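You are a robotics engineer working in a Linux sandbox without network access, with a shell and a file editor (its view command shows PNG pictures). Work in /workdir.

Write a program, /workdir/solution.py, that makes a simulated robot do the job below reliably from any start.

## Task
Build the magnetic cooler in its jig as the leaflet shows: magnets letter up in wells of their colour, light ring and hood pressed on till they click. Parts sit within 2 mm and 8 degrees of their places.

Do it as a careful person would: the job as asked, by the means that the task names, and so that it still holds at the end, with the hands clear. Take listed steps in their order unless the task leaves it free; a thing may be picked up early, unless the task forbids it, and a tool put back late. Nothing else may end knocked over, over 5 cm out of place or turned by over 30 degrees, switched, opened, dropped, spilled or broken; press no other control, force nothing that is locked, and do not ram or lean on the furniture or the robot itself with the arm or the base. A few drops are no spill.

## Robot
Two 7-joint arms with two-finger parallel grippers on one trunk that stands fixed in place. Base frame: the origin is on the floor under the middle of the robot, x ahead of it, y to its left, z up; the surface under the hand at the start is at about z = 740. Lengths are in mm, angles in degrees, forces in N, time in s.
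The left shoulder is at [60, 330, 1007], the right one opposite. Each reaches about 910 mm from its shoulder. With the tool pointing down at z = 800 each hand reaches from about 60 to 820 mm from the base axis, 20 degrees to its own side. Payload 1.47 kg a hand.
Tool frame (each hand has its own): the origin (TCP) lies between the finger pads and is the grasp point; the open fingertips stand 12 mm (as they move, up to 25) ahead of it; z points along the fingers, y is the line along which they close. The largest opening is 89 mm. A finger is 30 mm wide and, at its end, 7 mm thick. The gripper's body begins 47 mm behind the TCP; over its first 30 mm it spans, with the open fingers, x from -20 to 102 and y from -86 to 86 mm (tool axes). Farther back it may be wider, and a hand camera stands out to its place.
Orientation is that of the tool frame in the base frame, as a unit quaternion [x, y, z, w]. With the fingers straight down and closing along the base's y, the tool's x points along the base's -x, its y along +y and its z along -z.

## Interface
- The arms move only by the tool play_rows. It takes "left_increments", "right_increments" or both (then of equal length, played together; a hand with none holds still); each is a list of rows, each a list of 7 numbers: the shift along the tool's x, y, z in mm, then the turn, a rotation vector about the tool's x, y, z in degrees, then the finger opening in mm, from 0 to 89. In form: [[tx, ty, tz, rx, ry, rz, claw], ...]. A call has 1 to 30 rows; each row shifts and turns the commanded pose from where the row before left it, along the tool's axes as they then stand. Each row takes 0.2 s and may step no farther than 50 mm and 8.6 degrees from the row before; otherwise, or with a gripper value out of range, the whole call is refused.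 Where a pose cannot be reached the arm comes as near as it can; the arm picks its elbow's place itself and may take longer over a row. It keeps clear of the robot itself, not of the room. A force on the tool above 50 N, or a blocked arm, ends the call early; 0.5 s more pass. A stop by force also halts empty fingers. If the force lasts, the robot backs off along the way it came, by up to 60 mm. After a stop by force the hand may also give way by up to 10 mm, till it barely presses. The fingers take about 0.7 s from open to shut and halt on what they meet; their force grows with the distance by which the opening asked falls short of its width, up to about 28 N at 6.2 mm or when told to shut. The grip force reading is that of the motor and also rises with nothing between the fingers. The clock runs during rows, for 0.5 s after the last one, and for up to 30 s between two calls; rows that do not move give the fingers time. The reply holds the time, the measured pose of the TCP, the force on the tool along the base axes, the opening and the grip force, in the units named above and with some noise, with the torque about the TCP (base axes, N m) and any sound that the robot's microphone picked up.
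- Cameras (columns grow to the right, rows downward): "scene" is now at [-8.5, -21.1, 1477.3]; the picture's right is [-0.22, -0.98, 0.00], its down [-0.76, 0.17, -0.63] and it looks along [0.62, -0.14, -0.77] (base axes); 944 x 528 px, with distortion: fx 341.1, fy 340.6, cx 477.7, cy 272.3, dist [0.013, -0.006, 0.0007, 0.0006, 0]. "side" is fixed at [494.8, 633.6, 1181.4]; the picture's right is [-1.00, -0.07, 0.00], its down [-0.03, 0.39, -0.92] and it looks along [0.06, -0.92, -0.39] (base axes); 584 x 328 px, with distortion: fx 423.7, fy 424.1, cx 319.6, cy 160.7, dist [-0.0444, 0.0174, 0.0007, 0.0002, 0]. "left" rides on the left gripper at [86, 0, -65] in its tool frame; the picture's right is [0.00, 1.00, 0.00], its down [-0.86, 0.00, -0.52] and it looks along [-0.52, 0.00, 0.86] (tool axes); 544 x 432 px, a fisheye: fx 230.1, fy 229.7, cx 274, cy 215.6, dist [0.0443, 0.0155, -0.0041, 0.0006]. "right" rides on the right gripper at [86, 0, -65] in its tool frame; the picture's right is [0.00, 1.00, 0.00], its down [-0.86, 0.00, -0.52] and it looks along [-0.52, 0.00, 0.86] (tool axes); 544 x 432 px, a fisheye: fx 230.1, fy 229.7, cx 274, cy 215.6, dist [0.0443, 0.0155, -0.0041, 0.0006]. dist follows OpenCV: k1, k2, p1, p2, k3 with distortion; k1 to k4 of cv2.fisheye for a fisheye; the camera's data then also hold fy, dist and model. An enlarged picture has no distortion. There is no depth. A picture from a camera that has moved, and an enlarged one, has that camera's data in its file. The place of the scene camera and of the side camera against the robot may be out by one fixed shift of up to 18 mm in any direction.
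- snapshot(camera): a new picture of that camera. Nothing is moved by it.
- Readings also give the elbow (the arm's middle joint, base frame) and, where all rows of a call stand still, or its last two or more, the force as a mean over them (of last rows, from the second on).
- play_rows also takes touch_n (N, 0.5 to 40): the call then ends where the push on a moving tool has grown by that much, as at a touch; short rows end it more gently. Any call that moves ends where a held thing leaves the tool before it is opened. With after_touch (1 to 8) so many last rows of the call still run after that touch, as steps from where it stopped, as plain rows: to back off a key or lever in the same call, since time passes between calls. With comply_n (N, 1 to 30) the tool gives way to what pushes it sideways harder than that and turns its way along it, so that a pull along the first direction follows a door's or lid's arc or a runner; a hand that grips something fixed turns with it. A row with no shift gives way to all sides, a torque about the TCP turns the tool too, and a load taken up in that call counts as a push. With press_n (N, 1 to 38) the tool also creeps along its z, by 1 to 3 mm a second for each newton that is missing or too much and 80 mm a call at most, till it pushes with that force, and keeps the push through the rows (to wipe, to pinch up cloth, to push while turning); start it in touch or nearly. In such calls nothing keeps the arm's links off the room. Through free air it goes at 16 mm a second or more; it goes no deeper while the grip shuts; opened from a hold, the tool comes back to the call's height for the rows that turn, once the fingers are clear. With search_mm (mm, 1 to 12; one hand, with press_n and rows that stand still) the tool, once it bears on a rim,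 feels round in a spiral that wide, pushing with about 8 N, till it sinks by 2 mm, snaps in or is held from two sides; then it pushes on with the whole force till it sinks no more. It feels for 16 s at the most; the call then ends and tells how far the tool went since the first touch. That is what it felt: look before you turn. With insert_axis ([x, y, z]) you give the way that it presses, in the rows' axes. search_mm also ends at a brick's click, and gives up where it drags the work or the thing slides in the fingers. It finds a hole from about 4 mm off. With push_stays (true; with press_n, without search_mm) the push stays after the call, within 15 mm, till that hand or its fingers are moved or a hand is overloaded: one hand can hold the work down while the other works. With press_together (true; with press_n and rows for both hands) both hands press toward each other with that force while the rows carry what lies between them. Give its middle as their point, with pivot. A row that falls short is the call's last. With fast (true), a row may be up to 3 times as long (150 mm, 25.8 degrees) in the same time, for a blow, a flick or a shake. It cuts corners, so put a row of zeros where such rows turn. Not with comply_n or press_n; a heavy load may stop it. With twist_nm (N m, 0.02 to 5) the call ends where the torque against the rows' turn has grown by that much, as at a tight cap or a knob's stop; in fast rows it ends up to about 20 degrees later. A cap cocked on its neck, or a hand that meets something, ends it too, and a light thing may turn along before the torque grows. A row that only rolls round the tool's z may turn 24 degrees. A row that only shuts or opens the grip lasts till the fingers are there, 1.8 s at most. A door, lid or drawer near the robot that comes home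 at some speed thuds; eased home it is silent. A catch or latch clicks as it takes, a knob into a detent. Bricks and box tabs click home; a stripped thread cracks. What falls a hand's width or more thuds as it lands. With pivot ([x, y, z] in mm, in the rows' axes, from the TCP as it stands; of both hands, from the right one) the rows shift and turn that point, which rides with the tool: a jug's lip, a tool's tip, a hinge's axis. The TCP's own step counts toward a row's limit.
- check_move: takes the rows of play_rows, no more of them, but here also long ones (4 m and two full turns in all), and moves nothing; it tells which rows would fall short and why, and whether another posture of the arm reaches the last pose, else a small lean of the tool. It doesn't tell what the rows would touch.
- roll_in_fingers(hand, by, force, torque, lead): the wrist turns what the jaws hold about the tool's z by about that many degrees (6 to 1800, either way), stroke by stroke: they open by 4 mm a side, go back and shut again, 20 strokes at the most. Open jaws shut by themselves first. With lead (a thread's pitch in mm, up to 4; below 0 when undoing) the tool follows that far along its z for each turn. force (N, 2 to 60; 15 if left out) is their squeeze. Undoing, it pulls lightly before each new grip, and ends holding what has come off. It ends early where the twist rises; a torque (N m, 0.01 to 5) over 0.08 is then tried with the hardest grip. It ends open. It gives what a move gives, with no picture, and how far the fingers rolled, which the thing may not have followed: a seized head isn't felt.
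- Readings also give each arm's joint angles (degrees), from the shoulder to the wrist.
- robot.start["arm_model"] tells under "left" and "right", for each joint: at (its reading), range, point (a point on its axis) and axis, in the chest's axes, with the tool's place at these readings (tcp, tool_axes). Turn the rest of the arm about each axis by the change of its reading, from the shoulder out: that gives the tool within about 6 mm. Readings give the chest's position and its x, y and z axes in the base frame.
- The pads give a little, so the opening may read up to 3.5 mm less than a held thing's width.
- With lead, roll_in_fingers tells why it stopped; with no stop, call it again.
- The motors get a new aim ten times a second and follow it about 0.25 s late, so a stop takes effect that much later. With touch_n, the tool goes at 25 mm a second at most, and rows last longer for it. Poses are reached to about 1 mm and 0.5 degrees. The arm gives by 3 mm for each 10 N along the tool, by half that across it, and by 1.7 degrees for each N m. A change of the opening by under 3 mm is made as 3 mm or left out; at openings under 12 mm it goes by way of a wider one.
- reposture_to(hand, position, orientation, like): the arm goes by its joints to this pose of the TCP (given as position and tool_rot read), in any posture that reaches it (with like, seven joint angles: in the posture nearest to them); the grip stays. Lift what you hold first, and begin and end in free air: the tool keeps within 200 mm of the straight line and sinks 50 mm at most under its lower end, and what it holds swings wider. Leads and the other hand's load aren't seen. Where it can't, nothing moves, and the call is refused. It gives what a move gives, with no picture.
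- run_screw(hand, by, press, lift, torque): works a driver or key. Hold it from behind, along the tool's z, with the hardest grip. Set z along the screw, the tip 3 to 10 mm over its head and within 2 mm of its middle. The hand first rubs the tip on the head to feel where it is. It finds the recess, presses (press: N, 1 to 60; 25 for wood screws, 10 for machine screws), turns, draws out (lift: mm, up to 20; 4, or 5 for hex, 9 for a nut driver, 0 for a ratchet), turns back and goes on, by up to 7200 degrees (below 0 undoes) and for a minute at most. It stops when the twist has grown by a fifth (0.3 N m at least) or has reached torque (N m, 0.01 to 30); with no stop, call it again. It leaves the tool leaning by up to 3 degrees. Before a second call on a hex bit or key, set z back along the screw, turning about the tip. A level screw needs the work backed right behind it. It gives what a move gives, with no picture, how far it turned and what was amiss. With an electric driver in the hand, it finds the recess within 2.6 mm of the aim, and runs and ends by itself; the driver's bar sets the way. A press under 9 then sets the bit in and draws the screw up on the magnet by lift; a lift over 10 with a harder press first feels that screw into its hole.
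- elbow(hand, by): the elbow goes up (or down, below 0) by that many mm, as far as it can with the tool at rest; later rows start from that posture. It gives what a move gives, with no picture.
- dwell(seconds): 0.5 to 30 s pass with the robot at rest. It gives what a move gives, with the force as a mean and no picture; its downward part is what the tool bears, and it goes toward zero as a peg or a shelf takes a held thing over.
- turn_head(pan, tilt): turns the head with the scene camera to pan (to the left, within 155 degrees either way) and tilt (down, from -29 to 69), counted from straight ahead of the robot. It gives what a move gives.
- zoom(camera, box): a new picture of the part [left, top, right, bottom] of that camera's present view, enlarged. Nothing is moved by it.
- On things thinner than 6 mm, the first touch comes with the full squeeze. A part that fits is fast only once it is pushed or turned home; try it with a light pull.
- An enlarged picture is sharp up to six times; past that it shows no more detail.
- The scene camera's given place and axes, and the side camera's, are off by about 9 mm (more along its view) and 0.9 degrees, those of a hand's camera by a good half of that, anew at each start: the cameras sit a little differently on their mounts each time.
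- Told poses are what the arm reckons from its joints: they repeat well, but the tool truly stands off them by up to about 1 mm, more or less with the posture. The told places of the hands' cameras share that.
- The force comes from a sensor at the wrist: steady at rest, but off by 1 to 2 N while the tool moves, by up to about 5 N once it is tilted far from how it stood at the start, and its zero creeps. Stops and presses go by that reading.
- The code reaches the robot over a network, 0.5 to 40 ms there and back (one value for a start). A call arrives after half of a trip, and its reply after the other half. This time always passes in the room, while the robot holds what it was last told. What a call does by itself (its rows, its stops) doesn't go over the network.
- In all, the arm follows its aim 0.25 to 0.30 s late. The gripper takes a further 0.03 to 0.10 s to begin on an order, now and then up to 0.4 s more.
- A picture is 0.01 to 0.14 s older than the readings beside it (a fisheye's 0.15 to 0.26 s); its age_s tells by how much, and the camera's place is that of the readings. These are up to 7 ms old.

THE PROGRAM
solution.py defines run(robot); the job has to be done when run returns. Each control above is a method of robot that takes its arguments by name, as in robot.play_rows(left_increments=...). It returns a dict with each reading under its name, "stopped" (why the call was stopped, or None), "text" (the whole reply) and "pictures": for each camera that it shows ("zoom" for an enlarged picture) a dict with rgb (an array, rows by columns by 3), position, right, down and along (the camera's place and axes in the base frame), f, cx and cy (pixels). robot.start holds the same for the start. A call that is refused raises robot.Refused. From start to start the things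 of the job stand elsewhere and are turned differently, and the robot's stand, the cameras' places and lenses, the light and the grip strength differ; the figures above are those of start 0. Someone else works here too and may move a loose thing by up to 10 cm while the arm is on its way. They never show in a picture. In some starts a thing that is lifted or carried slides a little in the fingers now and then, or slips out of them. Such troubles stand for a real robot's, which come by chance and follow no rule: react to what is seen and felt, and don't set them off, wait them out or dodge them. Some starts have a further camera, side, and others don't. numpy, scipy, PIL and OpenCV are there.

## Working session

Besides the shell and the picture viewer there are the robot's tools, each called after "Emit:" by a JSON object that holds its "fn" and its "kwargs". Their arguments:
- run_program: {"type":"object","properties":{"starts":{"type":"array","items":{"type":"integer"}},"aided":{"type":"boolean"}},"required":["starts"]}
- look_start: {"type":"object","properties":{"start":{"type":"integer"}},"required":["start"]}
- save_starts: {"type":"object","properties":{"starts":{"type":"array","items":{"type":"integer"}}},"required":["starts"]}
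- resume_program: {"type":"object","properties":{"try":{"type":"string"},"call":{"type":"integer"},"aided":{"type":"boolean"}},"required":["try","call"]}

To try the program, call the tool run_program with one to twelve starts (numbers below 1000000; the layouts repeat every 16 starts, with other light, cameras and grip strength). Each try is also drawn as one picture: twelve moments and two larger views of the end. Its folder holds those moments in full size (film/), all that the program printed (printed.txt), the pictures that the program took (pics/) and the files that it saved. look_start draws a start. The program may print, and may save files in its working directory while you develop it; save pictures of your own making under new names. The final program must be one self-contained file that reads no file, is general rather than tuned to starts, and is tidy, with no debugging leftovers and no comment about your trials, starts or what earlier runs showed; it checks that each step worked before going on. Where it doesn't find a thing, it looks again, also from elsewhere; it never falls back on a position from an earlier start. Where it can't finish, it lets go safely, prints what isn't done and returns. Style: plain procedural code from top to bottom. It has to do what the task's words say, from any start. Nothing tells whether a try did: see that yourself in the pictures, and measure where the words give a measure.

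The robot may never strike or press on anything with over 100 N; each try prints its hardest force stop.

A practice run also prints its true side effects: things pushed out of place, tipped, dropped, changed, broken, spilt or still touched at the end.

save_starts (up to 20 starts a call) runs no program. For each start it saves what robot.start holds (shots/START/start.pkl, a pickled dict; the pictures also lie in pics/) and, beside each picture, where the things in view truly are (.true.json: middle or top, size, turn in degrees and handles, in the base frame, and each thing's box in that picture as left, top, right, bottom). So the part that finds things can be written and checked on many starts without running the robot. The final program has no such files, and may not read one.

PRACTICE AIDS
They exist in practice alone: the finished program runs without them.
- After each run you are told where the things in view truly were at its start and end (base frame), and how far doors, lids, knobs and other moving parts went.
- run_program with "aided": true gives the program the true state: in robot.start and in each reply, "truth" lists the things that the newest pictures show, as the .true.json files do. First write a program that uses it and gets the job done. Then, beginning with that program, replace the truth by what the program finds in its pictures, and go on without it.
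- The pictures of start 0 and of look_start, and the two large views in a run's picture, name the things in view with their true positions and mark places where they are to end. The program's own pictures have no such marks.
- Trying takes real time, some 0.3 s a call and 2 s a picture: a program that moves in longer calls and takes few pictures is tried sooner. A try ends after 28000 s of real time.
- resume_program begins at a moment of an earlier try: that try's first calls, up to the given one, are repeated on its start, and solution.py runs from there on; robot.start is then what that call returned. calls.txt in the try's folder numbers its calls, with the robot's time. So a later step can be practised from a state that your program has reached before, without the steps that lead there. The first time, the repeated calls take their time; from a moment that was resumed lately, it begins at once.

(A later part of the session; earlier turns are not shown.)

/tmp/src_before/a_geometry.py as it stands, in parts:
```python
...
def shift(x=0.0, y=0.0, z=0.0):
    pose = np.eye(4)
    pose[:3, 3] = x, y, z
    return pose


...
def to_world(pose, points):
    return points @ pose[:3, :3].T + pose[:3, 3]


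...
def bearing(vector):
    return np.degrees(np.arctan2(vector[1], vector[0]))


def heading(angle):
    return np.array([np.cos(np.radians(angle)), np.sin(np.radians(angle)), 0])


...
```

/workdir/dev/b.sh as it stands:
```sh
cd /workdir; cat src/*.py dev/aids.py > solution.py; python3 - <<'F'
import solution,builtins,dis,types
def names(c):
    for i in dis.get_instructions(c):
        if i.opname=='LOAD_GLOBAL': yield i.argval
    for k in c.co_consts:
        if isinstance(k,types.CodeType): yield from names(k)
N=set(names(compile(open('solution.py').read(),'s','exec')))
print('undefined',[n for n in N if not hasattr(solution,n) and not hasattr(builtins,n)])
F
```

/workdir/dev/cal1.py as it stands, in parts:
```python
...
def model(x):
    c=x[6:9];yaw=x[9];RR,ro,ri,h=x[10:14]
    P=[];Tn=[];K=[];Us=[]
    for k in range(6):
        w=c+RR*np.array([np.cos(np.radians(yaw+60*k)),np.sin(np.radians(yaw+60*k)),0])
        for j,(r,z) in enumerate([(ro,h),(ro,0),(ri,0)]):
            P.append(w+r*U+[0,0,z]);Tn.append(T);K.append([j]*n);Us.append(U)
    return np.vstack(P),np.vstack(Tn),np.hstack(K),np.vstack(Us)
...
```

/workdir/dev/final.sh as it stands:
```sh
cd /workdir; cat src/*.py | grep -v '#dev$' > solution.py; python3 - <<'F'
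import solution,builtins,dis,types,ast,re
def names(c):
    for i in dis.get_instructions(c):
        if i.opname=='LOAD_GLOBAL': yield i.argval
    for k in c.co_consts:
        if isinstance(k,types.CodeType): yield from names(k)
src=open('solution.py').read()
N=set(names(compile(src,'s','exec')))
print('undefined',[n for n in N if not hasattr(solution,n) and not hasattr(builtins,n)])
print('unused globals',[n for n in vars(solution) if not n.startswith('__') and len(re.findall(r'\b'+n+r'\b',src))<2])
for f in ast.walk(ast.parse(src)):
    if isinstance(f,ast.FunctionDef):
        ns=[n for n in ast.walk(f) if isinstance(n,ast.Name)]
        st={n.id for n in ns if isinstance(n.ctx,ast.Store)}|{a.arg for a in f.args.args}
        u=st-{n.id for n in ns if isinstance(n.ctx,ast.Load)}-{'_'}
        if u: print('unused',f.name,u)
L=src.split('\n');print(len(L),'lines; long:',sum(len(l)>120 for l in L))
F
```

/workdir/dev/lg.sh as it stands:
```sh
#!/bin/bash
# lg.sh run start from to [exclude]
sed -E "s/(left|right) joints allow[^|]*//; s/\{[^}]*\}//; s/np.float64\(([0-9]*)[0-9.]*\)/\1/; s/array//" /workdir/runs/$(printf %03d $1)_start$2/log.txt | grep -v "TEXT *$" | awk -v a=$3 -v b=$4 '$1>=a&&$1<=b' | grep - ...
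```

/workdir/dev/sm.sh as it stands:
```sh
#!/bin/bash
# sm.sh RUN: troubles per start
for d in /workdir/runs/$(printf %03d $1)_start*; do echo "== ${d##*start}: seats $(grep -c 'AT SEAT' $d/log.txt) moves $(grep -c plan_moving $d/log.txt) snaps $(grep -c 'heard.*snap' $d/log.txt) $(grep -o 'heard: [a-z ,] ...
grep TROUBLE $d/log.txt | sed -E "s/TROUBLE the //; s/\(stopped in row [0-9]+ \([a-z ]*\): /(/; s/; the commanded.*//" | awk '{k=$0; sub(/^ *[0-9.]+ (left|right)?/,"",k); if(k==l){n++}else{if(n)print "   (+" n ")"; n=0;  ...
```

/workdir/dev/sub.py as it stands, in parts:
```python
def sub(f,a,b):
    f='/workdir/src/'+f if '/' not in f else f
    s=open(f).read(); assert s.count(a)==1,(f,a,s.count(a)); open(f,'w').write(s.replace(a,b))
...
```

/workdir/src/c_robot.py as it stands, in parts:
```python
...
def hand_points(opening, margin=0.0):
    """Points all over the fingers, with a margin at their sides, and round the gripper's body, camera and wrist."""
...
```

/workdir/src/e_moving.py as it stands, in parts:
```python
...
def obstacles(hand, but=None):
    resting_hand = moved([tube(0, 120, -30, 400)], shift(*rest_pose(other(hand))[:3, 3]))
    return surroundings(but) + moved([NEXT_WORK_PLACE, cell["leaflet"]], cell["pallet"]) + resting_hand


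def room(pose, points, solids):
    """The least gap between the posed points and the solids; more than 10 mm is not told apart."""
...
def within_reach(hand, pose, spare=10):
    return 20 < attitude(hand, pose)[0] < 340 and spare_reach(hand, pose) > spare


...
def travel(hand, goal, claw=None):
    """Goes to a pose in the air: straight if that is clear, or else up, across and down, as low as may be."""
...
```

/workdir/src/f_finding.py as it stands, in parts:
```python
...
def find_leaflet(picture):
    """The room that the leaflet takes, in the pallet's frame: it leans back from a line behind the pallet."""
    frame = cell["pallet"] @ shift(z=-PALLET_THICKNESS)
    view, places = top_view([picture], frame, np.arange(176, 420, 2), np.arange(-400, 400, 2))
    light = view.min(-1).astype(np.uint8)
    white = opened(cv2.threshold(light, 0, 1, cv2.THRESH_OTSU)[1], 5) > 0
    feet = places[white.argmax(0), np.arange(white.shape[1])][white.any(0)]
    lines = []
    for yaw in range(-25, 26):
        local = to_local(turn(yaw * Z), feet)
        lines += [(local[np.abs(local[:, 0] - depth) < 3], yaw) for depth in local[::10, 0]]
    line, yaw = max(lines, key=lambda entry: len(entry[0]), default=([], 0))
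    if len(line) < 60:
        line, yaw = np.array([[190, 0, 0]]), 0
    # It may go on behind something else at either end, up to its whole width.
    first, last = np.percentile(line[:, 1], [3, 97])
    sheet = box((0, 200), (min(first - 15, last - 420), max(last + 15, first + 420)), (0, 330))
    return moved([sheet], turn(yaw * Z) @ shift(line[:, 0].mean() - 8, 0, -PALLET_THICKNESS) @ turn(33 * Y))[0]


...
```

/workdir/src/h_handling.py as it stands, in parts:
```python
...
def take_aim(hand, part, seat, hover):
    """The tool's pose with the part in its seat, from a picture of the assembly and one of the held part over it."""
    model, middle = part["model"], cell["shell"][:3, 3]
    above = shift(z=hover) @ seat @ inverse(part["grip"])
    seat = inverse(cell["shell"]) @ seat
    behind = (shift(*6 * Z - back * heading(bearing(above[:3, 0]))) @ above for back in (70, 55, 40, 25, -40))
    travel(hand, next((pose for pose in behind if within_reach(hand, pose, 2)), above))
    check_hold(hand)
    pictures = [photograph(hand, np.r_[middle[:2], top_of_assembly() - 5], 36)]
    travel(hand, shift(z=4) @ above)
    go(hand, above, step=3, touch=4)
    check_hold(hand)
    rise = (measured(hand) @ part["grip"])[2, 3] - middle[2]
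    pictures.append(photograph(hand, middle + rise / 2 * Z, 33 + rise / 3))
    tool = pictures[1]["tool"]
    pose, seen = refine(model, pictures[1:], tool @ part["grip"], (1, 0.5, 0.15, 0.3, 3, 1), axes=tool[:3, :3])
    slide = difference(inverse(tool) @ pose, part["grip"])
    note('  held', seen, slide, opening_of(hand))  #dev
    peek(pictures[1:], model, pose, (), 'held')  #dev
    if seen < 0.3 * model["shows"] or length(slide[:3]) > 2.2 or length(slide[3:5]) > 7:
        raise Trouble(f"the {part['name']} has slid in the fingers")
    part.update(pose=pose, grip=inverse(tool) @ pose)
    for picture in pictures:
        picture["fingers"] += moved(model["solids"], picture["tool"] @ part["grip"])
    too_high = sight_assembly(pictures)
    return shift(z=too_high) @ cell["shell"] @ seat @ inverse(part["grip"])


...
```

```bash
cd /workdir/dev && cat > e_tmp.py <<'F'
from sub import *
sub('h_handling.py','''    behind = (shift(*6 * Z - back * heading(bearing(above[:3, 0]))) @ above for back in (70, 55, 40, 25, -40))
    travel(hand, next((pose for pose in behind if within_reach(hand, pose, 2)), above))
''','''    points = np.concatenate([to_world(part["grip"], model["points"]), hand_points(model["width"])])
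    behind = (shift(*up * Z - back * heading(bearing(above[:3, 0]))) @ above
              for back in (70, 55, 40, 25, -40) for up in (6, 20))
    clear = (pose for pose in behind if within_reach(hand, pose, 2) and room(pose, points, obstacles(hand, part)) > 5)
    travel(hand, next(clear, above))
''')
sub('f_finding.py','''    if len(line) < 60:
        line, yaw''','''    if len(line) < 60:  # not seen, so the hands keep out of all that lies behind the pallet
        line, yaw''')
F
PYTHONPATH=. python3 e_tmp.py; cd ..; bash dev/final.sh; bash dev/b.sh
```

```text
undefined []
unused globals []
1643 lines; long: 0
undefined []
```

Emit:
{"fn": "run_program", "kwargs": {"starts": [1008,1009,1010,1011,1014,1015,1016,1018,1020,1021,1022,1023]}}

```text
start 1008: the program ran to its end; ended at 1102 s after 731 calls; force stops 1, the hardest at 50 N; side effects: none; picture: runs/039_start1008/film.png
truly, at the start (base frame, mm): disc magnet middle [718.0, 15.0, 757.0], turned 57.0 degrees; disc magnet middle [571.0, -189.0, 757.0], turned -19.0 degrees; disc magnet middle [663.0, -263.0, 757.0], turned -176.0 degrees; disc magnet middle [568.0, 135.0, 746.0], turned 0.0 degrees; disc magnet middle [682.0, 45.0, 757.0], turned 138.0 degrees; disc magnet middle [526.0, -149.0, 757.0], turned -109.0 degrees; copper block middle [647.0, 138.0, 752.0], turned 143.0 degrees; cooling tile middle [655.0, -50.0, 762.0], turned -90.0 degrees; heat sink middle [680.0, -476.0, 762.0], turned -9.0 degrees; ring fan middle [722.0, -168.0, 756.0], turned 161.0 degrees; light ring middle [466.0, -120.0, 758.0], turned -14.0 degrees; grille hood middle [412.0, -288.0, 763.0], turned 150.0 degrees; cooler pallet middle [585.0, -180.0, 752.0], turned -90.0 degrees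; green-sealed box middle [698.0, 285.0, 807.0], turned -90.0 degrees; cooler shell middle [625.0, -180.0, 764.0], turned -90.0 degrees; red-sealed box middle [756.0, 283.0, 807.0], turned -90.0 degrees
truly, at the end (base frame, mm): disc magnet middle [610.0, -170.0, 769.0], turned 15.0 degrees; disc magnet middle [610.0, -189.0, 769.0], turned -1.0 degrees; disc magnet middle [626.0, -199.0, 769.0], turned -175.0 degrees; disc magnet middle [643.0, -189.0, 769.0], turned 68.0 degrees; disc magnet middle [643.0, -170.0, 769.0], turned 159.0 degrees; disc magnet middle [626.0, -161.0, 769.0], turned 124.0 degrees; copper block middle [626.0, -180.0, 770.0], turned 90.0 degrees; cooling tile middle [626.0, -180.0, 776.0], turned -90.0 degrees; heat sink middle [627.0, -180.0, 786.0], turned 0.0 degrees; ring fan middle [627.0, -180.0, 793.0], turned 161.0 degrees; light ring middle [626.0, -180.0, 770.0], turned -73.0 degrees; grille hood middle [626.0, -180.0, 786.0], turned 90.0 degrees; green-sealed box middle [698.0, 285.0, 807.0], turned -90.0 degrees; export carton back bottom flap middle [696.0, 535.0, 751.0], turned to 0.0 degrees (shut 90.0, open 0.0); export carton right bottom flap middle [700.0, 505.0, 744.0], turned to -0.0 degrees (shut 90.0, open 0.0); red-sealed box middle [756.0, 283.0, 807.0], turned -90.0 degrees
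truly, parts that move: export carton back bottom flap turns from 90 (shut) to 0 (open) degrees: 0 at the start, 0 to 0 on the way, 0 at the end; export carton right bottom flap turns from 90 (shut) to 0 (open) degrees: -0 at the start, -0 to -0 on the way, -0 at the end
The cooler is built.

start 1009: the program ran to its end; ended at 958 s after 724 calls; force stops 0; side effects: none; picture: runs/039_start1009/film.png
truly, at the start (base frame, mm): disc magnet middle [522.0, -202.0, 757.0], turned -94.0 degrees; disc magnet middle [547.0, -65.0, 757.0], turned 125.0 degrees; disc magnet middle [636.0, -177.0, 757.0], turned 68.0 degrees; disc magnet middle [470.0, -100.0, 757.0], turned -57.0 degrees; disc magnet middle [426.0, 29.0, 757.0], turned -80.0 degrees; disc magnet middle [616.0, 56.0, 757.0], turned -129.0 degrees; copper block middle [381.0, 121.0, 759.0], turned 132.0 degrees; cooling tile middle [555.0, 0.0, 762.0], turned -90.0 degrees; heat sink middle [448.0, -292.0, 762.0], turned -35.0 degrees; ring fan middle [404.0, -371.0, 756.0], turned -126.0 degrees; light ring middle [365.0, -222.0, 758.0], turned -103.0 degrees; grille hood middle [606.0, -363.0, 766.0], turned -102.0 degrees; cooler shell middle [525.0, -130.0, 764.0], turned -90.0 degrees; cooler pallet middle [485.0, -130.0, 752.0], turned -90.0 degrees
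truly, at the end (base frame, mm): disc magnet middle [526.0, -148.0, 769.0], turned -94.0 degrees; disc magnet middle [526.0, -110.0, 769.0], turned 112.0 degrees; disc magnet middle [542.0, -120.0, 769.0], turned 68.0 degrees; disc magnet middle [510.0, -139.0, 769.0], turned 66.0 degrees; disc magnet middle [510.0, -120.0, 769.0], turned -124.0 degrees; disc magnet middle [543.0, -139.0, 769.0], turned -24.0 degrees; copper block middle [526.0, -129.0, 770.0], turned 90.0 degrees; cooling tile middle [526.0, -129.0, 776.0], turned -90.0 degrees; heat sink middle [526.0, -129.0, 786.0], turned -90.0 degrees; ring fan middle [527.0, -129.0, 793.0], turned -96.0 degrees; light ring middle [526.0, -129.0, 770.0], turned -101.0 degrees; grille hood middle [526.0, -129.0, 786.0], turned -90.0 degrees; green-sealed box middle [598.0, 335.0, 807.0], turned -90.0 degrees; red-sealed box middle [656.0, 333.0, 807.0], turned -90.0 degrees; export carton right bottom flap middle [600.0, 555.0, 744.0], turned to -0.0 degrees (shut 90.0, open 0.0); export carton back bottom flap middle [596.0, 585.0, 751.0], turned to 0.0 degrees (shut 90.0, open 0.0)
truly, parts that move: export carton right bottom flap turns from 90 (shut) to 0 (open) degrees: -0 at the start, -0 to -0 on the way, -0 at the end; export carton back bottom flap turns from 90 (shut) to 0 (open) degrees: 0 at the start, 0 to 0 on the way, 0 at the end
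The cooler is built.

start 1010: the program ran to its end; ended at 873 s after 632 calls; force stops 0; side effects: none; picture: runs/039_start1010/film.png
truly, at the start (base frame, mm): disc magnet middle [546.0, 44.0, 757.0], turned 60.0 degrees; disc magnet middle [585.0, 215.0, 757.0], turned 63.0 degrees; disc magnet middle [385.0, -103.0, 757.0], turned 51.0 degrees; disc magnet middle [470.0, 169.0, 758.0], turned 92.0 degrees; disc magnet middle [367.0, -51.0, 757.0], turned -178.0 degrees; disc magnet middle [475.0, 267.0, 757.0], turned -163.0 degrees; copper block middle [551.0, 137.0, 758.0], turned -106.0 degrees; cooling tile middle [555.0, 100.0, 762.0], turned -90.0 degrees; heat sink middle [447.0, -300.0, 762.0], turned 178.0 degrees; ring fan middle [486.0, -169.0, 756.0], turned 48.0 degrees; light ring middle [357.0, -199.0, 758.0], turned -127.0 degrees; grille hood middle [548.0, -316.0, 766.0], turned 70.0 degrees; cooler shell middle [525.0, -30.0, 764.0], turned -90.0 degrees; cooler pallet middle [485.0, -30.0, 752.0], turned -90.0 degrees; green-sealed box middle [598.0, 435.0, 807.0], turned -90.0 degrees; red-sealed box middle [656.0, 433.0, 807.0], turned -90.0 degrees
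truly, at the end (base frame, mm): disc magnet middle [543.0, -21.0, 769.0], turned 60.0 degrees; disc magnet middle [510.0, -39.0, 769.0], turned -163.0 degrees; disc magnet middle [526.0, -49.0, 769.0], turned 81.0 degrees; disc magnet middle [526.0, -11.0, 769.0], turned 137.0 degrees; disc magnet middle [509.0, -20.0, 769.0], turned -148.0 degrees; disc magnet middle [543.0, -39.0, 769.0], turned 152.0 degrees; copper block middle [526.0, -30.0, 770.0], turned -90.0 degrees; cooling tile middle [526.0, -30.0, 776.0], turned -90.0 degrees; heat sink middle [526.0, -30.0, 786.0], turned -180.0 degrees; ring fan middle [526.0, -30.0, 793.0], turned 62.0 degrees; light ring middle [526.0, -30.0, 770.0], turned -98.0 degrees; grille hood middle [526.0, -30.0, 786.0], turned 90.0 degrees; green-sealed box middle [598.0, 435.0, 807.0], turned -90.0 degrees; red-sealed box middle [656.0, 433.0, 807.0], turned -90.0 degrees; blue-sealed box middle [714.0, 435.0, 807.0], turned -90.0 degrees; ribbed foam stand middle [685.0, 435.0, 757.0], turned -90.0 degrees
The cooler is built.

start 1011: the program ran to its end; ended at 795 s after 525 calls; force stops 0; side effects: none; picture: runs/039_start1011/film.png
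truly, at the start (base frame, mm): disc magnet middle [488.0, -145.0, 757.0], turned 117.0 degrees; disc magnet middle [584.0, 136.0, 757.0], turned 36.0 degrees; disc magnet middle [702.0, 15.0, 745.0], turned -67.0 degrees; disc magnet middle [541.0, -186.0, 757.0], turned 133.0 degrees; disc magnet middle [592.0, -60.0, 757.0], turned 49.0 degrees; disc magnet middle [639.0, 104.0, 757.0], turned 50.0 degrees; copper block middle [526.0, 23.0, 759.0], turned 84.0 degrees; cooling tile middle [605.0, 0.0, 762.0], turned -90.0 degrees; heat sink middle [665.0, -159.0, 762.0], turned 13.0 degrees; ring fan middle [663.0, -61.0, 756.0], turned -23.0 degrees; light ring middle [472.0, -214.0, 758.0], turned -5.0 degrees; grille hood middle [367.0, -258.0, 764.0], turned 75.0 degrees; cooler shell middle [575.0, -130.0, 764.0], turned -90.0 degrees; cooler pallet middle [535.0, -130.0, 752.0], turned -90.0 degrees; green-sealed box middle [648.0, 335.0, 807.0], turned -90.0 degrees; red-sealed box middle [706.0, 333.0, 807.0], turned -90.0 degrees
truly, at the end (base frame, mm): disc magnet middle [537.0, -174.0, 758.0], turned -62.0 degrees; disc magnet middle [584.0, 136.0, 757.0], turned 36.0 degrees; disc magnet middle [702.0, 15.0, 745.0], turned -67.0 degrees; disc magnet middle [541.0, -186.0, 757.0], turned 129.0 degrees; disc magnet middle [593.0, -120.0, 769.0], turned 20.0 degrees; disc magnet middle [639.0, 104.0, 757.0], turned 50.0 degrees; copper block middle [526.0, 23.0, 759.0], turned 84.0 degrees; cooling tile middle [605.0, 0.0, 762.0], turned -90.0 degrees; heat sink middle [665.0, -159.0, 762.0], turned 13.0 degrees; ring fan middle [663.0, -61.0, 756.0], turned -23.0 degrees; light ring middle [472.0, -214.0, 758.0], turned -5.0 degrees; grille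 hood middle [366.0, -258.0, 764.0], turned 75.0 degrees; green-sealed box middle [648.0, 335.0, 807.0], turned -90.0 degrees; export carton right bottom flap middle [650.0, 555.0, 744.0], turned to -0.0 degrees (shut 90.0, open 0.0); red-sealed box middle [706.0, 333.0, 807.0], turned -90.0 degrees; export carton back bottom flap middle [646.0, 585.0, 751.0], turned to 0.0 degrees (shut 90.0, open 0.0)
truly, parts that move: export carton right bottom flap turns from 90 (shut) to 0 (open) degrees: -0 at the start, -0 to -0 on the way, -0 at the end; export carton back bottom flap turns from 90 (shut) to 0 (open) degrees: 0 at the start, 0 to 0 on the way, 0 at the end
Not done: red magnet, red magnet, blue magnet, blue magnet, blue magnet, copper block, cooling tile, light ring, heat sink, ring fan, grille hood.

start 1014: the program ran to its end; ended at 998 s after 730 calls; force stops 0; side effects: none; picture: runs/039_start1014/film.png
truly, at the start (base frame, mm): disc magnet middle [392.0, -5.0, 757.0], turned 124.0 degrees; disc magnet middle [364.0, 213.0, 757.0], turned 142.0 degrees; disc magnet middle [549.0, 174.0, 757.0], turned 71.0 degrees; disc magnet middle [420.0, 36.0, 757.0], turned -11.0 degrees; disc magnet middle [654.0, -58.0, 745.0], turned 22.0 degrees; disc magnet middle [331.0, 104.0, 757.0], turned -71.0 degrees; copper block middle [518.0, 57.0, 758.0], turned -141.0 degrees; cooling tile middle [555.0, 100.0, 762.0], turned -90.0 degrees; heat sink middle [464.0, -289.0, 762.0], turned -32.0 degrees; ring fan middle [379.0, -296.0, 756.0], turned 91.0 degrees; light ring middle [356.0, -111.0, 758.0], turned 121.0 degrees; grille hood middle [596.0, -272.0, 766.0], turned 99.0 degrees; cooler shell middle [525.0, -30.0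, 764.0], turned -90.0 degrees; cooler pallet middle [485.0, -30.0, 752.0], turned -90.0 degrees; cooler leaflet middle [801.0, 7.0, 873.0], turned -96.0 degrees
truly, at the end (base frame, mm): disc magnet middle [542.0, -20.0, 769.0], turned 93.0 degrees; disc magnet middle [542.0, -39.0, 769.0], turned 37.0 degrees; disc magnet middle [525.0, -49.0, 769.0], turned 56.0 degrees; disc magnet middle [526.0, -10.0, 769.0], turned 51.0 degrees; disc magnet middle [509.0, -20.0, 769.0], turned -22.0 degrees; disc magnet middle [510.0, -39.0, 769.0], turned 79.0 degrees; copper block middle [526.0, -30.0, 770.0], turned 180.0 degrees; cooling tile middle [526.0, -30.0, 776.0], turned -90.0 degrees; heat sink middle [526.0, -30.0, 786.0], turned -90.0 degrees; ring fan middle [526.0, -30.0, 793.0], turned 121.0 degrees; light ring middle [526.0, -30.0, 770.0], turned 135.0 degrees; grille hood middle [526.0, -30.0, 786.0], turned 150.0 degrees; green-sealed box middle [598.0, 435.0, 807.0], turned -90.0 degrees; red-sealed box middle [656.0, 433.0, 807.0], turned -90.0 degrees; blue-sealed box middle [714.0, 435.0, 807.0], turned -90.0 degrees; ribbed foam stand middle [685.0, 435.0, 757.0], turned -90.0 degrees
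The cooler is built.

start 1015: the program ran to its end; ended at 966 s after 712 calls; force stops 0; side effects: none; picture: runs/039_start1015/film.png
truly, at the start (base frame, mm): disc magnet middle [544.0, 236.0, 757.0], turned 37.0 degrees; disc magnet middle [342.0, 217.0, 757.0], turned 18.0 degrees; disc magnet middle [527.0, 122.0, 757.0], turned 81.0 degrees; disc magnet middle [653.0, 208.0, 745.0], turned -144.0 degrees; disc magnet middle [638.0, -140.0, 757.0], turned -84.0 degrees; disc magnet middle [483.0, -117.0, 757.0], turned 6.0 degrees; copper block middle [425.0, 203.0, 758.0], turned -13.0 degrees; cooling tile middle [555.0, 150.0, 762.0], turned -90.0 degrees; heat sink middle [472.0, -187.0, 762.0], turned -133.0 degrees; ring fan middle [415.0, 44.0, 756.0], turned 1.0 degrees; light ring middle [371.0, -142.0, 758.0], turned 124.0 degrees; grille hood middle [389.0, -263.0, 766.0], turned 103.0 degrees; cooler shell middle [525.0, 20.0, 764.0], turned -90.0 degrees; cooler pallet middle [485.0, 20.0, 752.0], turned -90.0 degrees; green-sealed box middle [598.0, 485.0, 807.0], turned -90.0 degrees; red-sealed box middle [656.0, 483.0, 807.0], turned -90.0 degrees
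truly, at the end (base frame, mm): disc magnet middle [509.0, 30.0, 769.0], turned 23.0 degrees; disc magnet middle [526.0, 39.0, 769.0], turned 78.0 degrees; disc magnet middle [526.0, 1.0, 769.0], turned 67.0 degrees; disc magnet middle [509.0, 10.0, 769.0], turned 66.0 degrees; disc magnet middle [542.0, 30.0, 769.0], turned -66.0 degrees; disc magnet middle [543.0, 11.0, 769.0], turned 21.0 degrees; copper block middle [526.0, 20.0, 770.0], turned 1.0 degrees; cooling tile middle [526.0, 20.0, 776.0], turned -89.0 degrees; heat sink middle [527.0, 20.0, 786.0], turned -179.0 degrees; ring fan middle [527.0, 20.0, 793.0], turned -12.0 degrees; light ring middle [526.0, 20.0, 770.0], turned 139.0 degrees; grille hood middle [526.0, 20.0, 786.0], turned 151.0 degrees; green-sealed box middle [598.0, 485.0, 807.0], turned -90.0 degrees; red-sealed box middle [656.0, 483.0, 807.0], turned -90.0 degrees; blue-sealed box middle [714.0, 485.0, 807.0], turned -90.0 degrees; ribbed foam stand middle [685.0, 485.0, 757.0], turned -90.0 degrees
The cooler is built.

start 1016: the program ran to its end; ended at 902 s after 666 calls; force stops 0; side effects: none; picture: runs/039_start1016/film.png
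truly, at the start (base frame, mm): disc magnet middle [403.0, 74.0, 757.0], turned -79.0 degrees; disc magnet middle [588.0, 85.0, 757.0], turned -147.0 degrees; disc magnet middle [649.0, -96.0, 757.0], turned -54.0 degrees; disc magnet middle [663.0, 24.0, 757.0], turned 128.0 degrees; disc magnet middle [652.0, -259.0, 757.0], turned -130.0 degrees; disc magnet middle [587.0, -187.0, 757.0], turned -51.0 degrees; copper block middle [486.0, -174.0, 758.0], turned -45.0 degrees; cooling tile middle [605.0, 0.0, 762.0], turned -90.0 degrees; heat sink middle [364.0, -119.0, 758.0], turned 18.0 degrees; ring fan middle [676.0, -417.0, 756.0], turned -44.0 degrees; light ring middle [470.0, 61.0, 759.0], turned 93.0 degrees; grille hood middle [566.0, -354.0, 766.0], turned -29.0 degrees; cooler pallet middle [535.0, -130.0, 752.0], turned -90.0 degrees; cooler shell middle [575.0, -130.0, 764.0], turned -90.0 degrees
truly, at the end (base frame, mm): disc magnet middle [560.0, -121.0, 769.0], turned -129.0 degrees; disc magnet middle [593.0, -140.0, 769.0], turned 72.0 degrees; disc magnet middle [593.0, -121.0, 769.0], turned -55.0 degrees; disc magnet middle [576.0, -111.0, 769.0], turned -1.0 degrees; disc magnet middle [576.0, -149.0, 769.0], turned -133.0 degrees; disc magnet middle [560.0, -140.0, 769.0], turned -127.0 degrees; copper block middle [576.0, -130.0, 770.0], turned -90.0 degrees; cooling tile middle [576.0, -130.0, 776.0], turned -91.0 degrees; heat sink middle [577.0, -130.0, 786.0], turned -91.0 degrees; ring fan middle [577.0, -130.0, 793.0], turned -15.0 degrees; light ring middle [576.0, -130.0, 770.0], turned 78.0 degrees; grille hood middle [576.0, -130.0, 786.0], turned -30.0 degrees; green-sealed box middle [648.0, 335.0, 807.0], turned -90.0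 degrees; export carton right bottom flap middle [650.0, 555.0, 744.0], turned to -0.0 degrees (shut 90.0, open 0.0); red-sealed box middle [706.0, 333.0, 807.0], turned -90.0 degrees; export carton back bottom flap middle [646.0, 585.0, 751.0], turned to 0.0 degrees (shut 90.0, open 0.0)
truly, parts that move: export carton right bottom flap turns from 90 (shut) to 0 (open) degrees: -0 at the start, -0 to -0 on the way, -0 at the end; export carton back bottom flap turns from 90 (shut) to 0 (open) degrees: 0 at the start, 0 to 0 on the way, 0 at the end
The cooler is built.

start 1018: the program ran to its end; ended at 947 s after 708 calls; force stops 0; side effects: none; picture: runs/039_start1018/film.png
truly, at the start (base frame, mm): disc magnet middle [361.0, 90.0, 757.0], turned 27.0 degrees; disc magnet middle [356.0, -26.0, 757.0], turned -59.0 degrees; disc magnet middle [490.0, 74.0, 757.0], turned -147.0 degrees; disc magnet middle [376.0, 43.0, 757.0], turned 47.0 degrees; disc magnet middle [641.0, -43.0, 757.0], turned -81.0 degrees; disc magnet middle [317.0, -124.0, 746.0], turned -90.0 degrees; copper block middle [565.0, -242.0, 758.0], turned -167.0 degrees; cooling tile middle [555.0, -50.0, 762.0], turned -90.0 degrees; heat sink middle [469.0, -358.0, 762.0], turned 76.0 degrees; ring fan middle [586.0, -366.0, 756.0], turned -168.0 degrees; light ring middle [407.0, -108.0, 758.0], turned -174.0 degrees; grille hood middle [342.0, -205.0, 766.0], turned -102.0 degrees; green-sealed box middle [598.0, 285.0, 807.0], turned -90.0 degrees; cooler shell middle [525.0, -180.0, 764.0], turned -90.0 degrees; cooler pallet middle [485.0, -180.0, 752.0], turned -90.0 degrees; red-sealed box middle [656.0, 283.0, 807.0], turned -90.0 degrees
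truly, at the end (base frame, mm): disc magnet middle [526.0, -198.0, 769.0], turned -43.0 degrees; disc magnet middle [526.0, -160.0, 769.0], turned 149.0 degrees; disc magnet middle [542.0, -169.0, 769.0], turned -176.0 degrees; disc magnet middle [542.0, -188.0, 769.0], turned -92.0 degrees; disc magnet middle [509.0, -170.0, 769.0], turned -83.0 degrees; disc magnet middle [509.0, -189.0, 769.0], turned 79.0 degrees; copper block middle [526.0, -179.0, 770.0], turned -179.0 degrees; cooling tile middle [526.0, -179.0, 776.0], turned -89.0 degrees; heat sink middle [526.0, -180.0, 786.0], turned 1.0 degrees; ring fan middle [526.0, -180.0, 793.0], turned -153.0 degrees; light ring middle [526.0, -179.0, 770.0], turned 157.0 degrees; grille hood middle [526.0, -179.0, 786.0], turned -89.0 degrees; green-sealed box middle [598.0, 285.0, 807.0], turned -90.0 degrees; export carton back bottom flap middle [596.0, 535.0, 751.0], turned to 0.0 degrees (shut 90.0, open 0.0); export carton right bottom flap middle [600.0, 505.0, 744.0], turned to -0.0 degrees (shut 90.0, open 0.0); red-sealed box middle [656.0, 283.0, 807.0], turned -90.0 degrees
truly, parts that move: export carton back bottom flap turns from 90 (shut) to 0 (open) degrees: 0 at the start, 0 to 0 on the way, 0 at the end; export carton right bottom flap turns from 90 (shut) to 0 (open) degrees: -0 at the start, -0 to -0 on the way, -0 at the end
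The cooler is built.

start 1020: the program ran to its end; ended at 1198 s after 831 calls; force stops 0; side effects: none; picture: runs/039_start1020/film.png
truly, at the start (base frame, mm): disc magnet middle [736.0, 68.0, 757.0], turned -32.0 degrees; disc magnet middle [430.0, 64.0, 757.0], turned 120.0 degrees; disc magnet middle [598.0, 10.0, 757.0], turned -94.0 degrees; disc magnet middle [574.0, -163.0, 757.0], turned -149.0 degrees; disc magnet middle [676.0, 149.0, 757.0], turned -45.0 degrees; disc magnet middle [466.0, 41.0, 757.0], turned 71.0 degrees; copper block middle [605.0, 77.0, 758.0], turned -174.0 degrees; cooling tile middle [655.0, 0.0, 762.0], turned -90.0 degrees; heat sink middle [505.0, -186.0, 762.0], turned 154.0 degrees; ring fan middle [728.0, -146.0, 756.0], turned 9.0 degrees; light ring middle [663.0, -324.0, 758.0], turned 94.0 degrees; grille hood middle [724.0, -53.0, 766.0], turned -179.0 degrees; cooler pallet middle [585.0, -130.0, 752.0], turned -90.0 degrees; cooler shell middle [625.0, -130.0, 764.0], turned -90.0 degrees
truly, at the end (base frame, mm): disc magnet middle [609.0, -121.0, 769.0], turned 1.0 degrees; disc magnet middle [643.0, -138.0, 769.0], turned -13.0 degrees; disc magnet middle [641.0, -119.0, 769.0], turned -106.0 degrees; disc magnet middle [610.0, -140.0, 769.0], turned -157.0 degrees; disc magnet middle [627.0, -149.0, 769.0], turned 159.0 degrees; disc magnet middle [624.0, -110.0, 769.0], turned -71.0 degrees; copper block middle [626.0, -129.0, 770.0], turned -86.0 degrees; cooling tile middle [625.0, -129.0, 776.0], turned -86.0 degrees; heat sink middle [625.0, -130.0, 786.0], turned -177.0 degrees; ring fan middle [625.0, -129.0, 793.0], turned 11.0 degrees; light ring middle [626.0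, -129.0, 770.0], turned 113.0 degrees; grille hood middle [626.0, -129.0, 786.0], turned -146.0 degrees; green-sealed box middle [698.0, 335.0, 807.0], turned -90.0 degrees; export carton right bottom flap middle [700.0, 555.0, 744.0], turned to -0.0 degrees (shut 90.0, open 0.0); export carton back bottom flap middle [696.0, 585.0, 751.0], turned to 0.0 degrees (shut 90.0, open 0.0); red-sealed box middle [756.0, 333.0, 807.0], turned -90.0 degrees
truly, parts that move: export carton right bottom flap turns from 90 (shut) to 0 (open) degrees: -0 at the start, -0 to -0 on the way, -0 at the end; export carton back bottom flap turns from 90 (shut) to 0 (open) degrees: 0 at the start, 0 to 0 on the way, 0 at the end
The cooler is built.

start 1021: the program ran to its end; ended at 1288 s after 962 calls; force stops 0; side effects: none; picture: runs/039_start1021/film.png
truly, at the start (base frame, mm): disc magnet middle [624.0, -209.0, 757.0], turned 62.0 degrees; disc magnet middle [614.0, 60.0, 757.0], turned 36.0 degrees; disc magnet middle [480.0, -158.0, 757.0], turned 174.0 degrees; disc magnet middle [582.0, 153.0, 757.0], turned 133.0 degrees; disc magnet middle [540.0, 169.0, 757.0], turned 41.0 degrees; disc magnet middle [720.0, -67.0, 757.0], turned 170.0 degrees; copper block middle [699.0, -108.0, 758.0], turned -9.0 degrees; cooling tile middle [655.0, 0.0, 762.0], turned -90.0 degrees; heat sink middle [412.0, -278.0, 757.0], turned -118.0 degrees; ring fan middle [717.0, -263.0, 756.0], turned -19.0 degrees; light ring middle [626.0, -301.0, 758.0], turned -106.0 degrees; grille hood middle [478.0, -376.0, 766.0], turned -63.0 degrees; cooler pallet middle [585.0, -130.0, 752.0], turned -90.0 degrees; cooler shell middle [625.0, -130.0,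 764.0], turned -90.0 degrees; green-sealed box middle [698.0, 335.0, 807.0], turned -90.0 degrees; red-sealed box middle [756.0, 333.0, 807.0], turned -90.0 degrees
truly, at the end (base frame, mm): disc magnet middle [609.0, -121.0, 769.0], turned 152.0 degrees; disc magnet middle [625.0, -111.0, 769.0], turned -98.0 degrees; disc magnet middle [642.0, -120.0, 769.0], turned 173.0 degrees; disc magnet middle [643.0, -139.0, 769.0], turned 125.0 degrees; disc magnet middle [627.0, -149.0, 769.0], turned 10.0 degrees; disc magnet middle [610.0, -140.0, 769.0], turned 98.0 degrees; copper block middle [626.0, -130.0, 770.0], turned -88.0 degrees; cooling tile middle [626.0, -130.0, 776.0], turned -88.0 degrees; heat sink middle [626.0, -130.0, 786.0], turned -88.0 degrees; ring fan middle [626.0, -130.0, 793.0], turned -3.0 degrees; light ring middle [626.0, -130.0, 770.0], turned -89.0 degrees; grille hood middle [626.0, -130.0, 786.0], turned -28.0 degrees; green-sealed box middle [698.0, 335.0, 807.0], turned -90.0 degrees; export carton right bottom flap middle [700.0, 555.0, 744.0], turned to -0.0 degrees (shut 90.0, open 0.0); export carton back bottom flap middle [696.0, 585.0, 751.0], turned to 0.0 degrees (shut 90.0, open 0.0); red-sealed box middle [756.0, 333.0, 807.0], turned -90.0 degrees
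truly, parts that move: export carton right bottom flap turns from 90 (shut) to 0 (open) degrees: -0 at the start, -0 to -0 on the way, -0 at the end; export carton back bottom flap turns from 90 (shut) to 0 (open) degrees: 0 at the start, 0 to 0 on the way, 0 at the end
The cooler is built.

start 1022: the program ran to its end; ended at 996 s after 747 calls; force stops 0; side effects: none; picture: runs/039_start1022/film.png
truly, at the start (base frame, mm): disc magnet middle [298.0, 78.0, 745.0], turned -127.0 degrees; disc magnet middle [613.0, 130.0, 757.0], turned -79.0 degrees; disc magnet middle [340.0, 155.0, 757.0], turned 62.0 degrees; disc magnet middle [382.0, -156.0, 757.0], turned 144.0 degrees; disc magnet middle [359.0, 32.0, 757.0], turned -61.0 degrees; disc magnet middle [370.0, 223.0, 757.0], turned 62.0 degrees; copper block middle [438.0, -60.0, 758.0], turned 164.0 degrees; cooling tile middle [555.0, 50.0, 762.0], turned -90.0 degrees; heat sink middle [599.0, -325.0, 762.0], turned -145.0 degrees; ring fan middle [328.0, -268.0, 756.0], turned -32.0 degrees; light ring middle [501.0, -388.0, 758.0], turned 54.0 degrees; grille hood middle [591.0, -170.0, 766.0], turned -127.0 degrees; cooler shell middle [525.0, -80.0, 764.0], turned -90.0 degrees; cooler pallet middle [485.0, -80.0, 752.0], turned -90.0 degrees; cooler leaflet middle [808.0, -176.0, 873.0], turned -101.0 degrees; green-sealed box middle [598.0, 385.0, 807.0], turned -90.0 degrees
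truly, at the end (base frame, mm): disc magnet middle [509.0, -70.0, 769.0], turned -162.0 degrees; disc magnet middle [526.0, -60.0, 769.0], turned -49.0 degrees; disc magnet middle [543.0, -69.0, 769.0], turned 32.0 degrees; disc magnet middle [509.0, -89.0, 769.0], turned 54.0 degrees; disc magnet middle [526.0, -98.0, 769.0], turned -90.0 degrees; disc magnet middle [542.0, -88.0, 769.0], turned 42.0 degrees; copper block middle [526.0, -79.0, 770.0], turned 90.0 degrees; cooling tile middle [526.0, -79.0, 776.0], turned -90.0 degrees; heat sink middle [526.0, -79.0, 786.0], turned -180.0 degrees; ring fan middle [527.0, -79.0, 793.0], turned -18.0 degrees; light ring middle [526.0, -79.0, 770.0], turned 84.0 degrees; grille hood middle [526.0, -79.0, 786.0], turned -91.0 degrees; green-sealed box middle [598.0, 385.0, 807.0], turned -90.0 degrees; red-sealed box middle [656.0, 383.0, 807.0], turned -90.0 degrees; blue-sealed box middle [714.0, 385.0, 807.0], turned -90.0 degrees; export carton right bottom flap middle [600.0, 605.0, 744.0], turned to -0.0 degrees (shut 90.0, open 0.0)
truly, parts that move: export carton right bottom flap turns from 90 (shut) to 0 (open) degrees: -0 at the start, -0 to -0 on the way, -0 at the end
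The cooler is built.

start 1023: the program ran to its end; ended at 1134 s after 766 calls; force stops 0; side effects: none; picture: runs/039_start1023/film.png
truly, at the start (base frame, mm): disc magnet middle [409.0, -156.0, 757.0], turned -10.0 degrees; disc magnet middle [640.0, 105.0, 757.0], turned -60.0 degrees; disc magnet middle [589.0, 162.0, 757.0], turned 158.0 degrees; disc magnet middle [601.0, 108.0, 757.0], turned -177.0 degrees; disc magnet middle [430.0, -305.0, 757.0], turned -128.0 degrees; disc magnet middle [598.0, -46.0, 757.0], turned 0.0 degrees; copper block middle [706.0, -133.0, 750.0], turned 27.0 degrees; cooling tile middle [605.0, 0.0, 762.0], turned -90.0 degrees; heat sink middle [368.0, -221.0, 760.0], turned 16.0 degrees; ring fan middle [537.0, 15.0, 757.0], turned -170.0 degrees; light ring middle [431.0, -68.0, 758.0], turned 120.0 degrees; grille hood middle [465.0, -231.0, 766.0], turned 76.0 degrees; cooler pallet middle [535.0, -130.0, 752.0], turned -90.0 degrees; cooler shell middle [575.0, -130.0, 764.0], turned -90.0 degrees; green-sealed box middle [648.0, 335.0, 807.0], turned -90.0 degrees; red-sealed box middle [706.0, 333.0, 807.0], turned -90.0 degrees
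truly, at the end (base frame, mm): disc magnet middle [592.0, -119.0, 769.0], turned -23.0 degrees; disc magnet middle [593.0, -138.0, 769.0], turned 13.0 degrees; disc magnet middle [558.0, -121.0, 769.0], turned 130.0 degrees; disc magnet middle [575.0, -110.0, 769.0], turned 34.0 degrees; disc magnet middle [577.0, -148.0, 769.0], turned -127.0 degrees; disc magnet middle [560.0, -140.0, 769.0], turned -104.0 degrees; copper block middle [576.0, -129.0, 770.0], turned 93.0 degrees; cooling tile middle [576.0, -129.0, 776.0], turned -177.0 degrees; heat sink middle [576.0, -130.0, 786.0], turned -87.0 degrees; ring fan middle [577.0, -130.0, 793.0], turned 177.0 degrees; light ring middle [576.0, -129.0, 770.0], turned 107.0 degrees; grille hood middle [576.0, -129.0, 786.0], turned 93.0 degrees; green-sealed box middle [648.0, 335.0, 807.0], turned -90.0 degrees; export carton right bottom flap middle [650.0, 555.0, 744.0], turned to -0.0 degrees (shut 90.0, open 0.0); red-sealed box middle [706.0, 333.0, 807.0], turned -90.0 degrees; export carton back bottom flap middle [646.0, 585.0, 751.0], turned to 0.0 degrees (shut 90.0, open 0.0)
truly, parts that move: export carton right bottom flap turns from 90 (shut) to 0 (open) degrees: -0 at the start, -0 to -0 on the way, -0 at the end; export carton back bottom flap turns from 90 (shut) to 0 (open) degrees: 0 at the start, 0 to 0 on the way, 0 at the end
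The cooler is built.
```

```bash
cd /workdir; bash dev/sm.sh 39 8; bash dev/lg.sh 39 1011 60 420 "steady\|bear \|free \|mount \| cal \|colour\|fitted\|found"
```

```text
== 1008: seats 16 moves 4 snaps 2 
 821.8 right arm was stopped (the force on the tool passed its limit at 50 N (the readings are from after the stop)
== 1009: seats 14 moves 0 snaps 2 
 289.4 blue magnet wasn't where it was last seen
== 1010: seats 16 moves 0 snaps 2 
 482.2 left arm didn't get to its goal (the held thing left the tool
== 1011: seats 3 moves 7 snaps 0 
 176.6 right arm didn't get to its goal (the held thing left the tool
   (+1)
 223.0 red magnet wasn't where it was last seen
 265.7 red magnet isn't in the fingers
   (+5)
 456.5 right hand can't get at the red magnet
 483.5 red magnet isn't in the fingers
 504.6 right hand can't get at the red magnet
== 1014: seats 14 moves 0 snaps 2 
== 1015: seats 14 moves 0 snaps 2 
 179.0 red magnet wasn't where it was last seen
== 1016: seats 14 moves 0 snaps 2 
== 1018: seats 14 moves 1 snaps 2 
== 1020: seats 15 moves 2 snaps 2 
 271.4 red magnet wasn't where it was last seen
 640.2 right arm didn't get to its goal (the held thing left the tool
== 1021: seats 15 moves 1 snaps 2 
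 107.0 red magnet is no longer there
 129.1 red magnet wasn't where it was last seen
== 1022: seats 14 moves 2 snaps 2 
== 1023: seats 18 moves 1 snaps 2 
 819.3 heat sink wasn't where it was last seen
   (+2)
 80.9 touch left 763.6
 83.7 touch left 763.48
 84.6 bias [-0.92 -0.08 -0.36] wells [18.75 -14.69 18.07 -14.35 18.07 -15. ]
 84.6 RSS 408
 105.6 inspect right red magnet [0.88 0.82 0.84] [592.02 -59.85 756.12] 0.0 
 105.6 marked 34.79 1.52
 108.1 pick right red magnet 0.73 [-0.41 -0.13 0.03 -0.04 0. -0. ] [-0. -0. 24.92] (242, ([-0., -0., 0.]))
 117.5 closed 11.9 15.9 [-0.5 -0.3 0. ]
 128.0 held 0.51 [0.15 -0.72 0.01 0.05 -0.65 0. ] 11.9
 128.0 assembly 0.8 [-0.05 0.05 -0.12 0.11]
 145.3 feel_in [-0.19 -0.19] True -0.19 [-1.2 -0.4 4.4] 11.9
 145.3 insert red magnet 0 [0.14 -0.08 -0.19 -0.26 0.14 -0.11] 
 153.2 inspect right red magnet [0.3 0.51 0.51 0.55 0.56] [559.12 -119.8 768.73] 0.0 
 153.2 marked 31.57 1.69
 153.2 assembly 0.77 [0.64 0.17 -0.1 -0.34]
 153.2 AT SEAT red magnet [0.13 -0.06 0.35 0.02 0.01 0.33] 0
 167.6 inspect right red magnet [0.21 0.32 0.84 0.84] [487.85 -144.51 756.36] 0.0 
 167.6 marked 36.59 0.75
 170.1 pick right red magnet 0.79 [0.1 0.19 0.01 -0.02 -0.01 -0. ] [-0. -0. 24.92] (260, ([-0.02, -0. , 0. ]))
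 174.3 closed 11.5 18.6 [-0.5 0. 0.1]
 176.6 TEXT stopped in row 4 (right hand): the held thing left the tool; the commanded pose is now the measured one
 176.6 TROUBLE the right arm didn't get to its goal (stopped in row 4 (right hand): the held thing left the tool; the commanded pose is now the measured one)
 183.8 inspect right red magnet [0.14 0.88 0.88] [487.99 -144.58 756.69] 0.0 
 183.8 marked 34.73 1.29
 186.1 pick right red magnet 0.86 [-0.32 0.1 -0.01 0. -0.01 0. ] [0. -0. 24.92] (335, ([0.02, -0. , 0. ]))
 194.6 closed 11.9 16.9 [-0.6 -0.1 -0.1]
 198.5 TEXT stopped in row 5 (right hand): the held thing left the tool; the commanded pose is now the measured one
 198.5 TROUBLE the right arm didn't get to its goal (stopped in row 5 (right hand): the held thing left the tool; the commanded pose is now the measured one)
 211.6 inspect left red magnet [0.47 0.06 0.78 0.79] [540.41 -185.41 756.37] 0.0 
 223.0 TROUBLE the red magnet wasn't where it was last seen
 243.6 inspect right red magnet [89.67 0.25 0.21 0.8 ] [531.68 -170.16 757.65] 89.67 
 243.6 marked 60.92 0.11
 243.6 plan_moving 246.31 [12. -0. 26.62] 12 4 0 (188, ([-13.12, -7.28, 0. ])) 90.0
 260.8 pick right red magnet 0.73 [-0.23 -0.04 -0. -0.01 0.02 0.14] [12. -0. 26.62] (188, ([-13.15, -7.29, 0. ]))
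 265.7 closed 0.0 21.6 [-1.6 -0.1 4.8]
 265.7 TROUBLE the red magnet isn't in the fingers
 267.5 TEXT stopped in row 3 (right hand): the held thing left the tool; the commanded pose is now the measured one
 273.7 inspect right red magnet [90.04 0.75] [532.01 -170.36 757.27] 90.04 
 282.3 marked 48.76 0.09
 282.3 plan_moving 253.41 [12. 0. 25.62] 12 4 0 (189, ([-13.23, -7.06, 0. ])) 90.0
 294.6 pick right red magnet 0.73 [-0.11 -0.17 -0. -0. 0.01 0.12] [12. 0. 25.62] (188, ([-13.23, -7.06, 0. ]))
 298.7 closed 0.0 22.2 [-3.9 -0.3 7.7]
 298.7 TROUBLE the red magnet isn't in the fingers
 300.6 TEXT stopped in row 3 (right hand): the held thing left the tool; the commanded pose is now the measured one
 308.2 inspect right red magnet [90.35 0.72] [532.98 -170.05 757.67] 90.35 
 318.2 marked 48.3 0.16
 318.2 plan_moving 238.01 [12. -0. 25.62] 12 4 0 (188, ([-13.39, -6.78, 0. ])) 90.0
 329.7 pick right red magnet 0.74 [0.29 0.28 -0.01 0.01 -0.02 0.13] [12. -0. 25.62] (188, ([-13.39, -6.78, 0. ]))
 333.8 closed 0.0 21.5 [-1.6 1.4 6.8]
 333.8 TROUBLE the red magnet isn't in the fingers
 335.7 TEXT stopped in row 3 (right hand): the held thing left the tool; the commanded pose is now the measured one
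 342.8 inspect right red magnet [89.73 0.77] [533.3 -170.44 757.14] 89.73 
 352.1 marked 48.78 0.11
 352.1 plan_moving 248.36 [12. 0. 25.62] 12 4 0 (189, ([-13.08, -7.35, 0. ])) 90.0
 363.9 pick right red magnet 0.72 [-0.19 -0.11 0. -0.01 0.02 0.12] [12. 0. 25.62] (188, ([-13.08, -7.35, 0. ]))
 368.0 closed 0.0 22.1 [-1.8 0. 7.7]
 368.0 TROUBLE the red magnet isn't in the fingers
 369.9 TEXT stopped in row 3 (right hand): the held thing left the tool; the commanded pose is now the measured one
 380.7 inspect left red magnet [90.08 0.7 ] [534.58 -171.52 757.56] 90.08 
 392.1 marked 44.17 0.04
 392.1 plan_moving 283.41 [-12. 0. 26.62] 12 2 0 (75, ([-13.28, -6.98, 0. ])) 90.0
 400.2 pick left red magnet 0.82 [0.78 0.16 0.01 0.02 -0.04 -0.09] [-12. 0. 26.62] (75, ([-13.28, -6.98, 0. ]))
 407.4 closed 5.6 0.3 [-2.3 1.6 4.4]
 407.4 TROUBLE the red magnet isn't in the fingers
```

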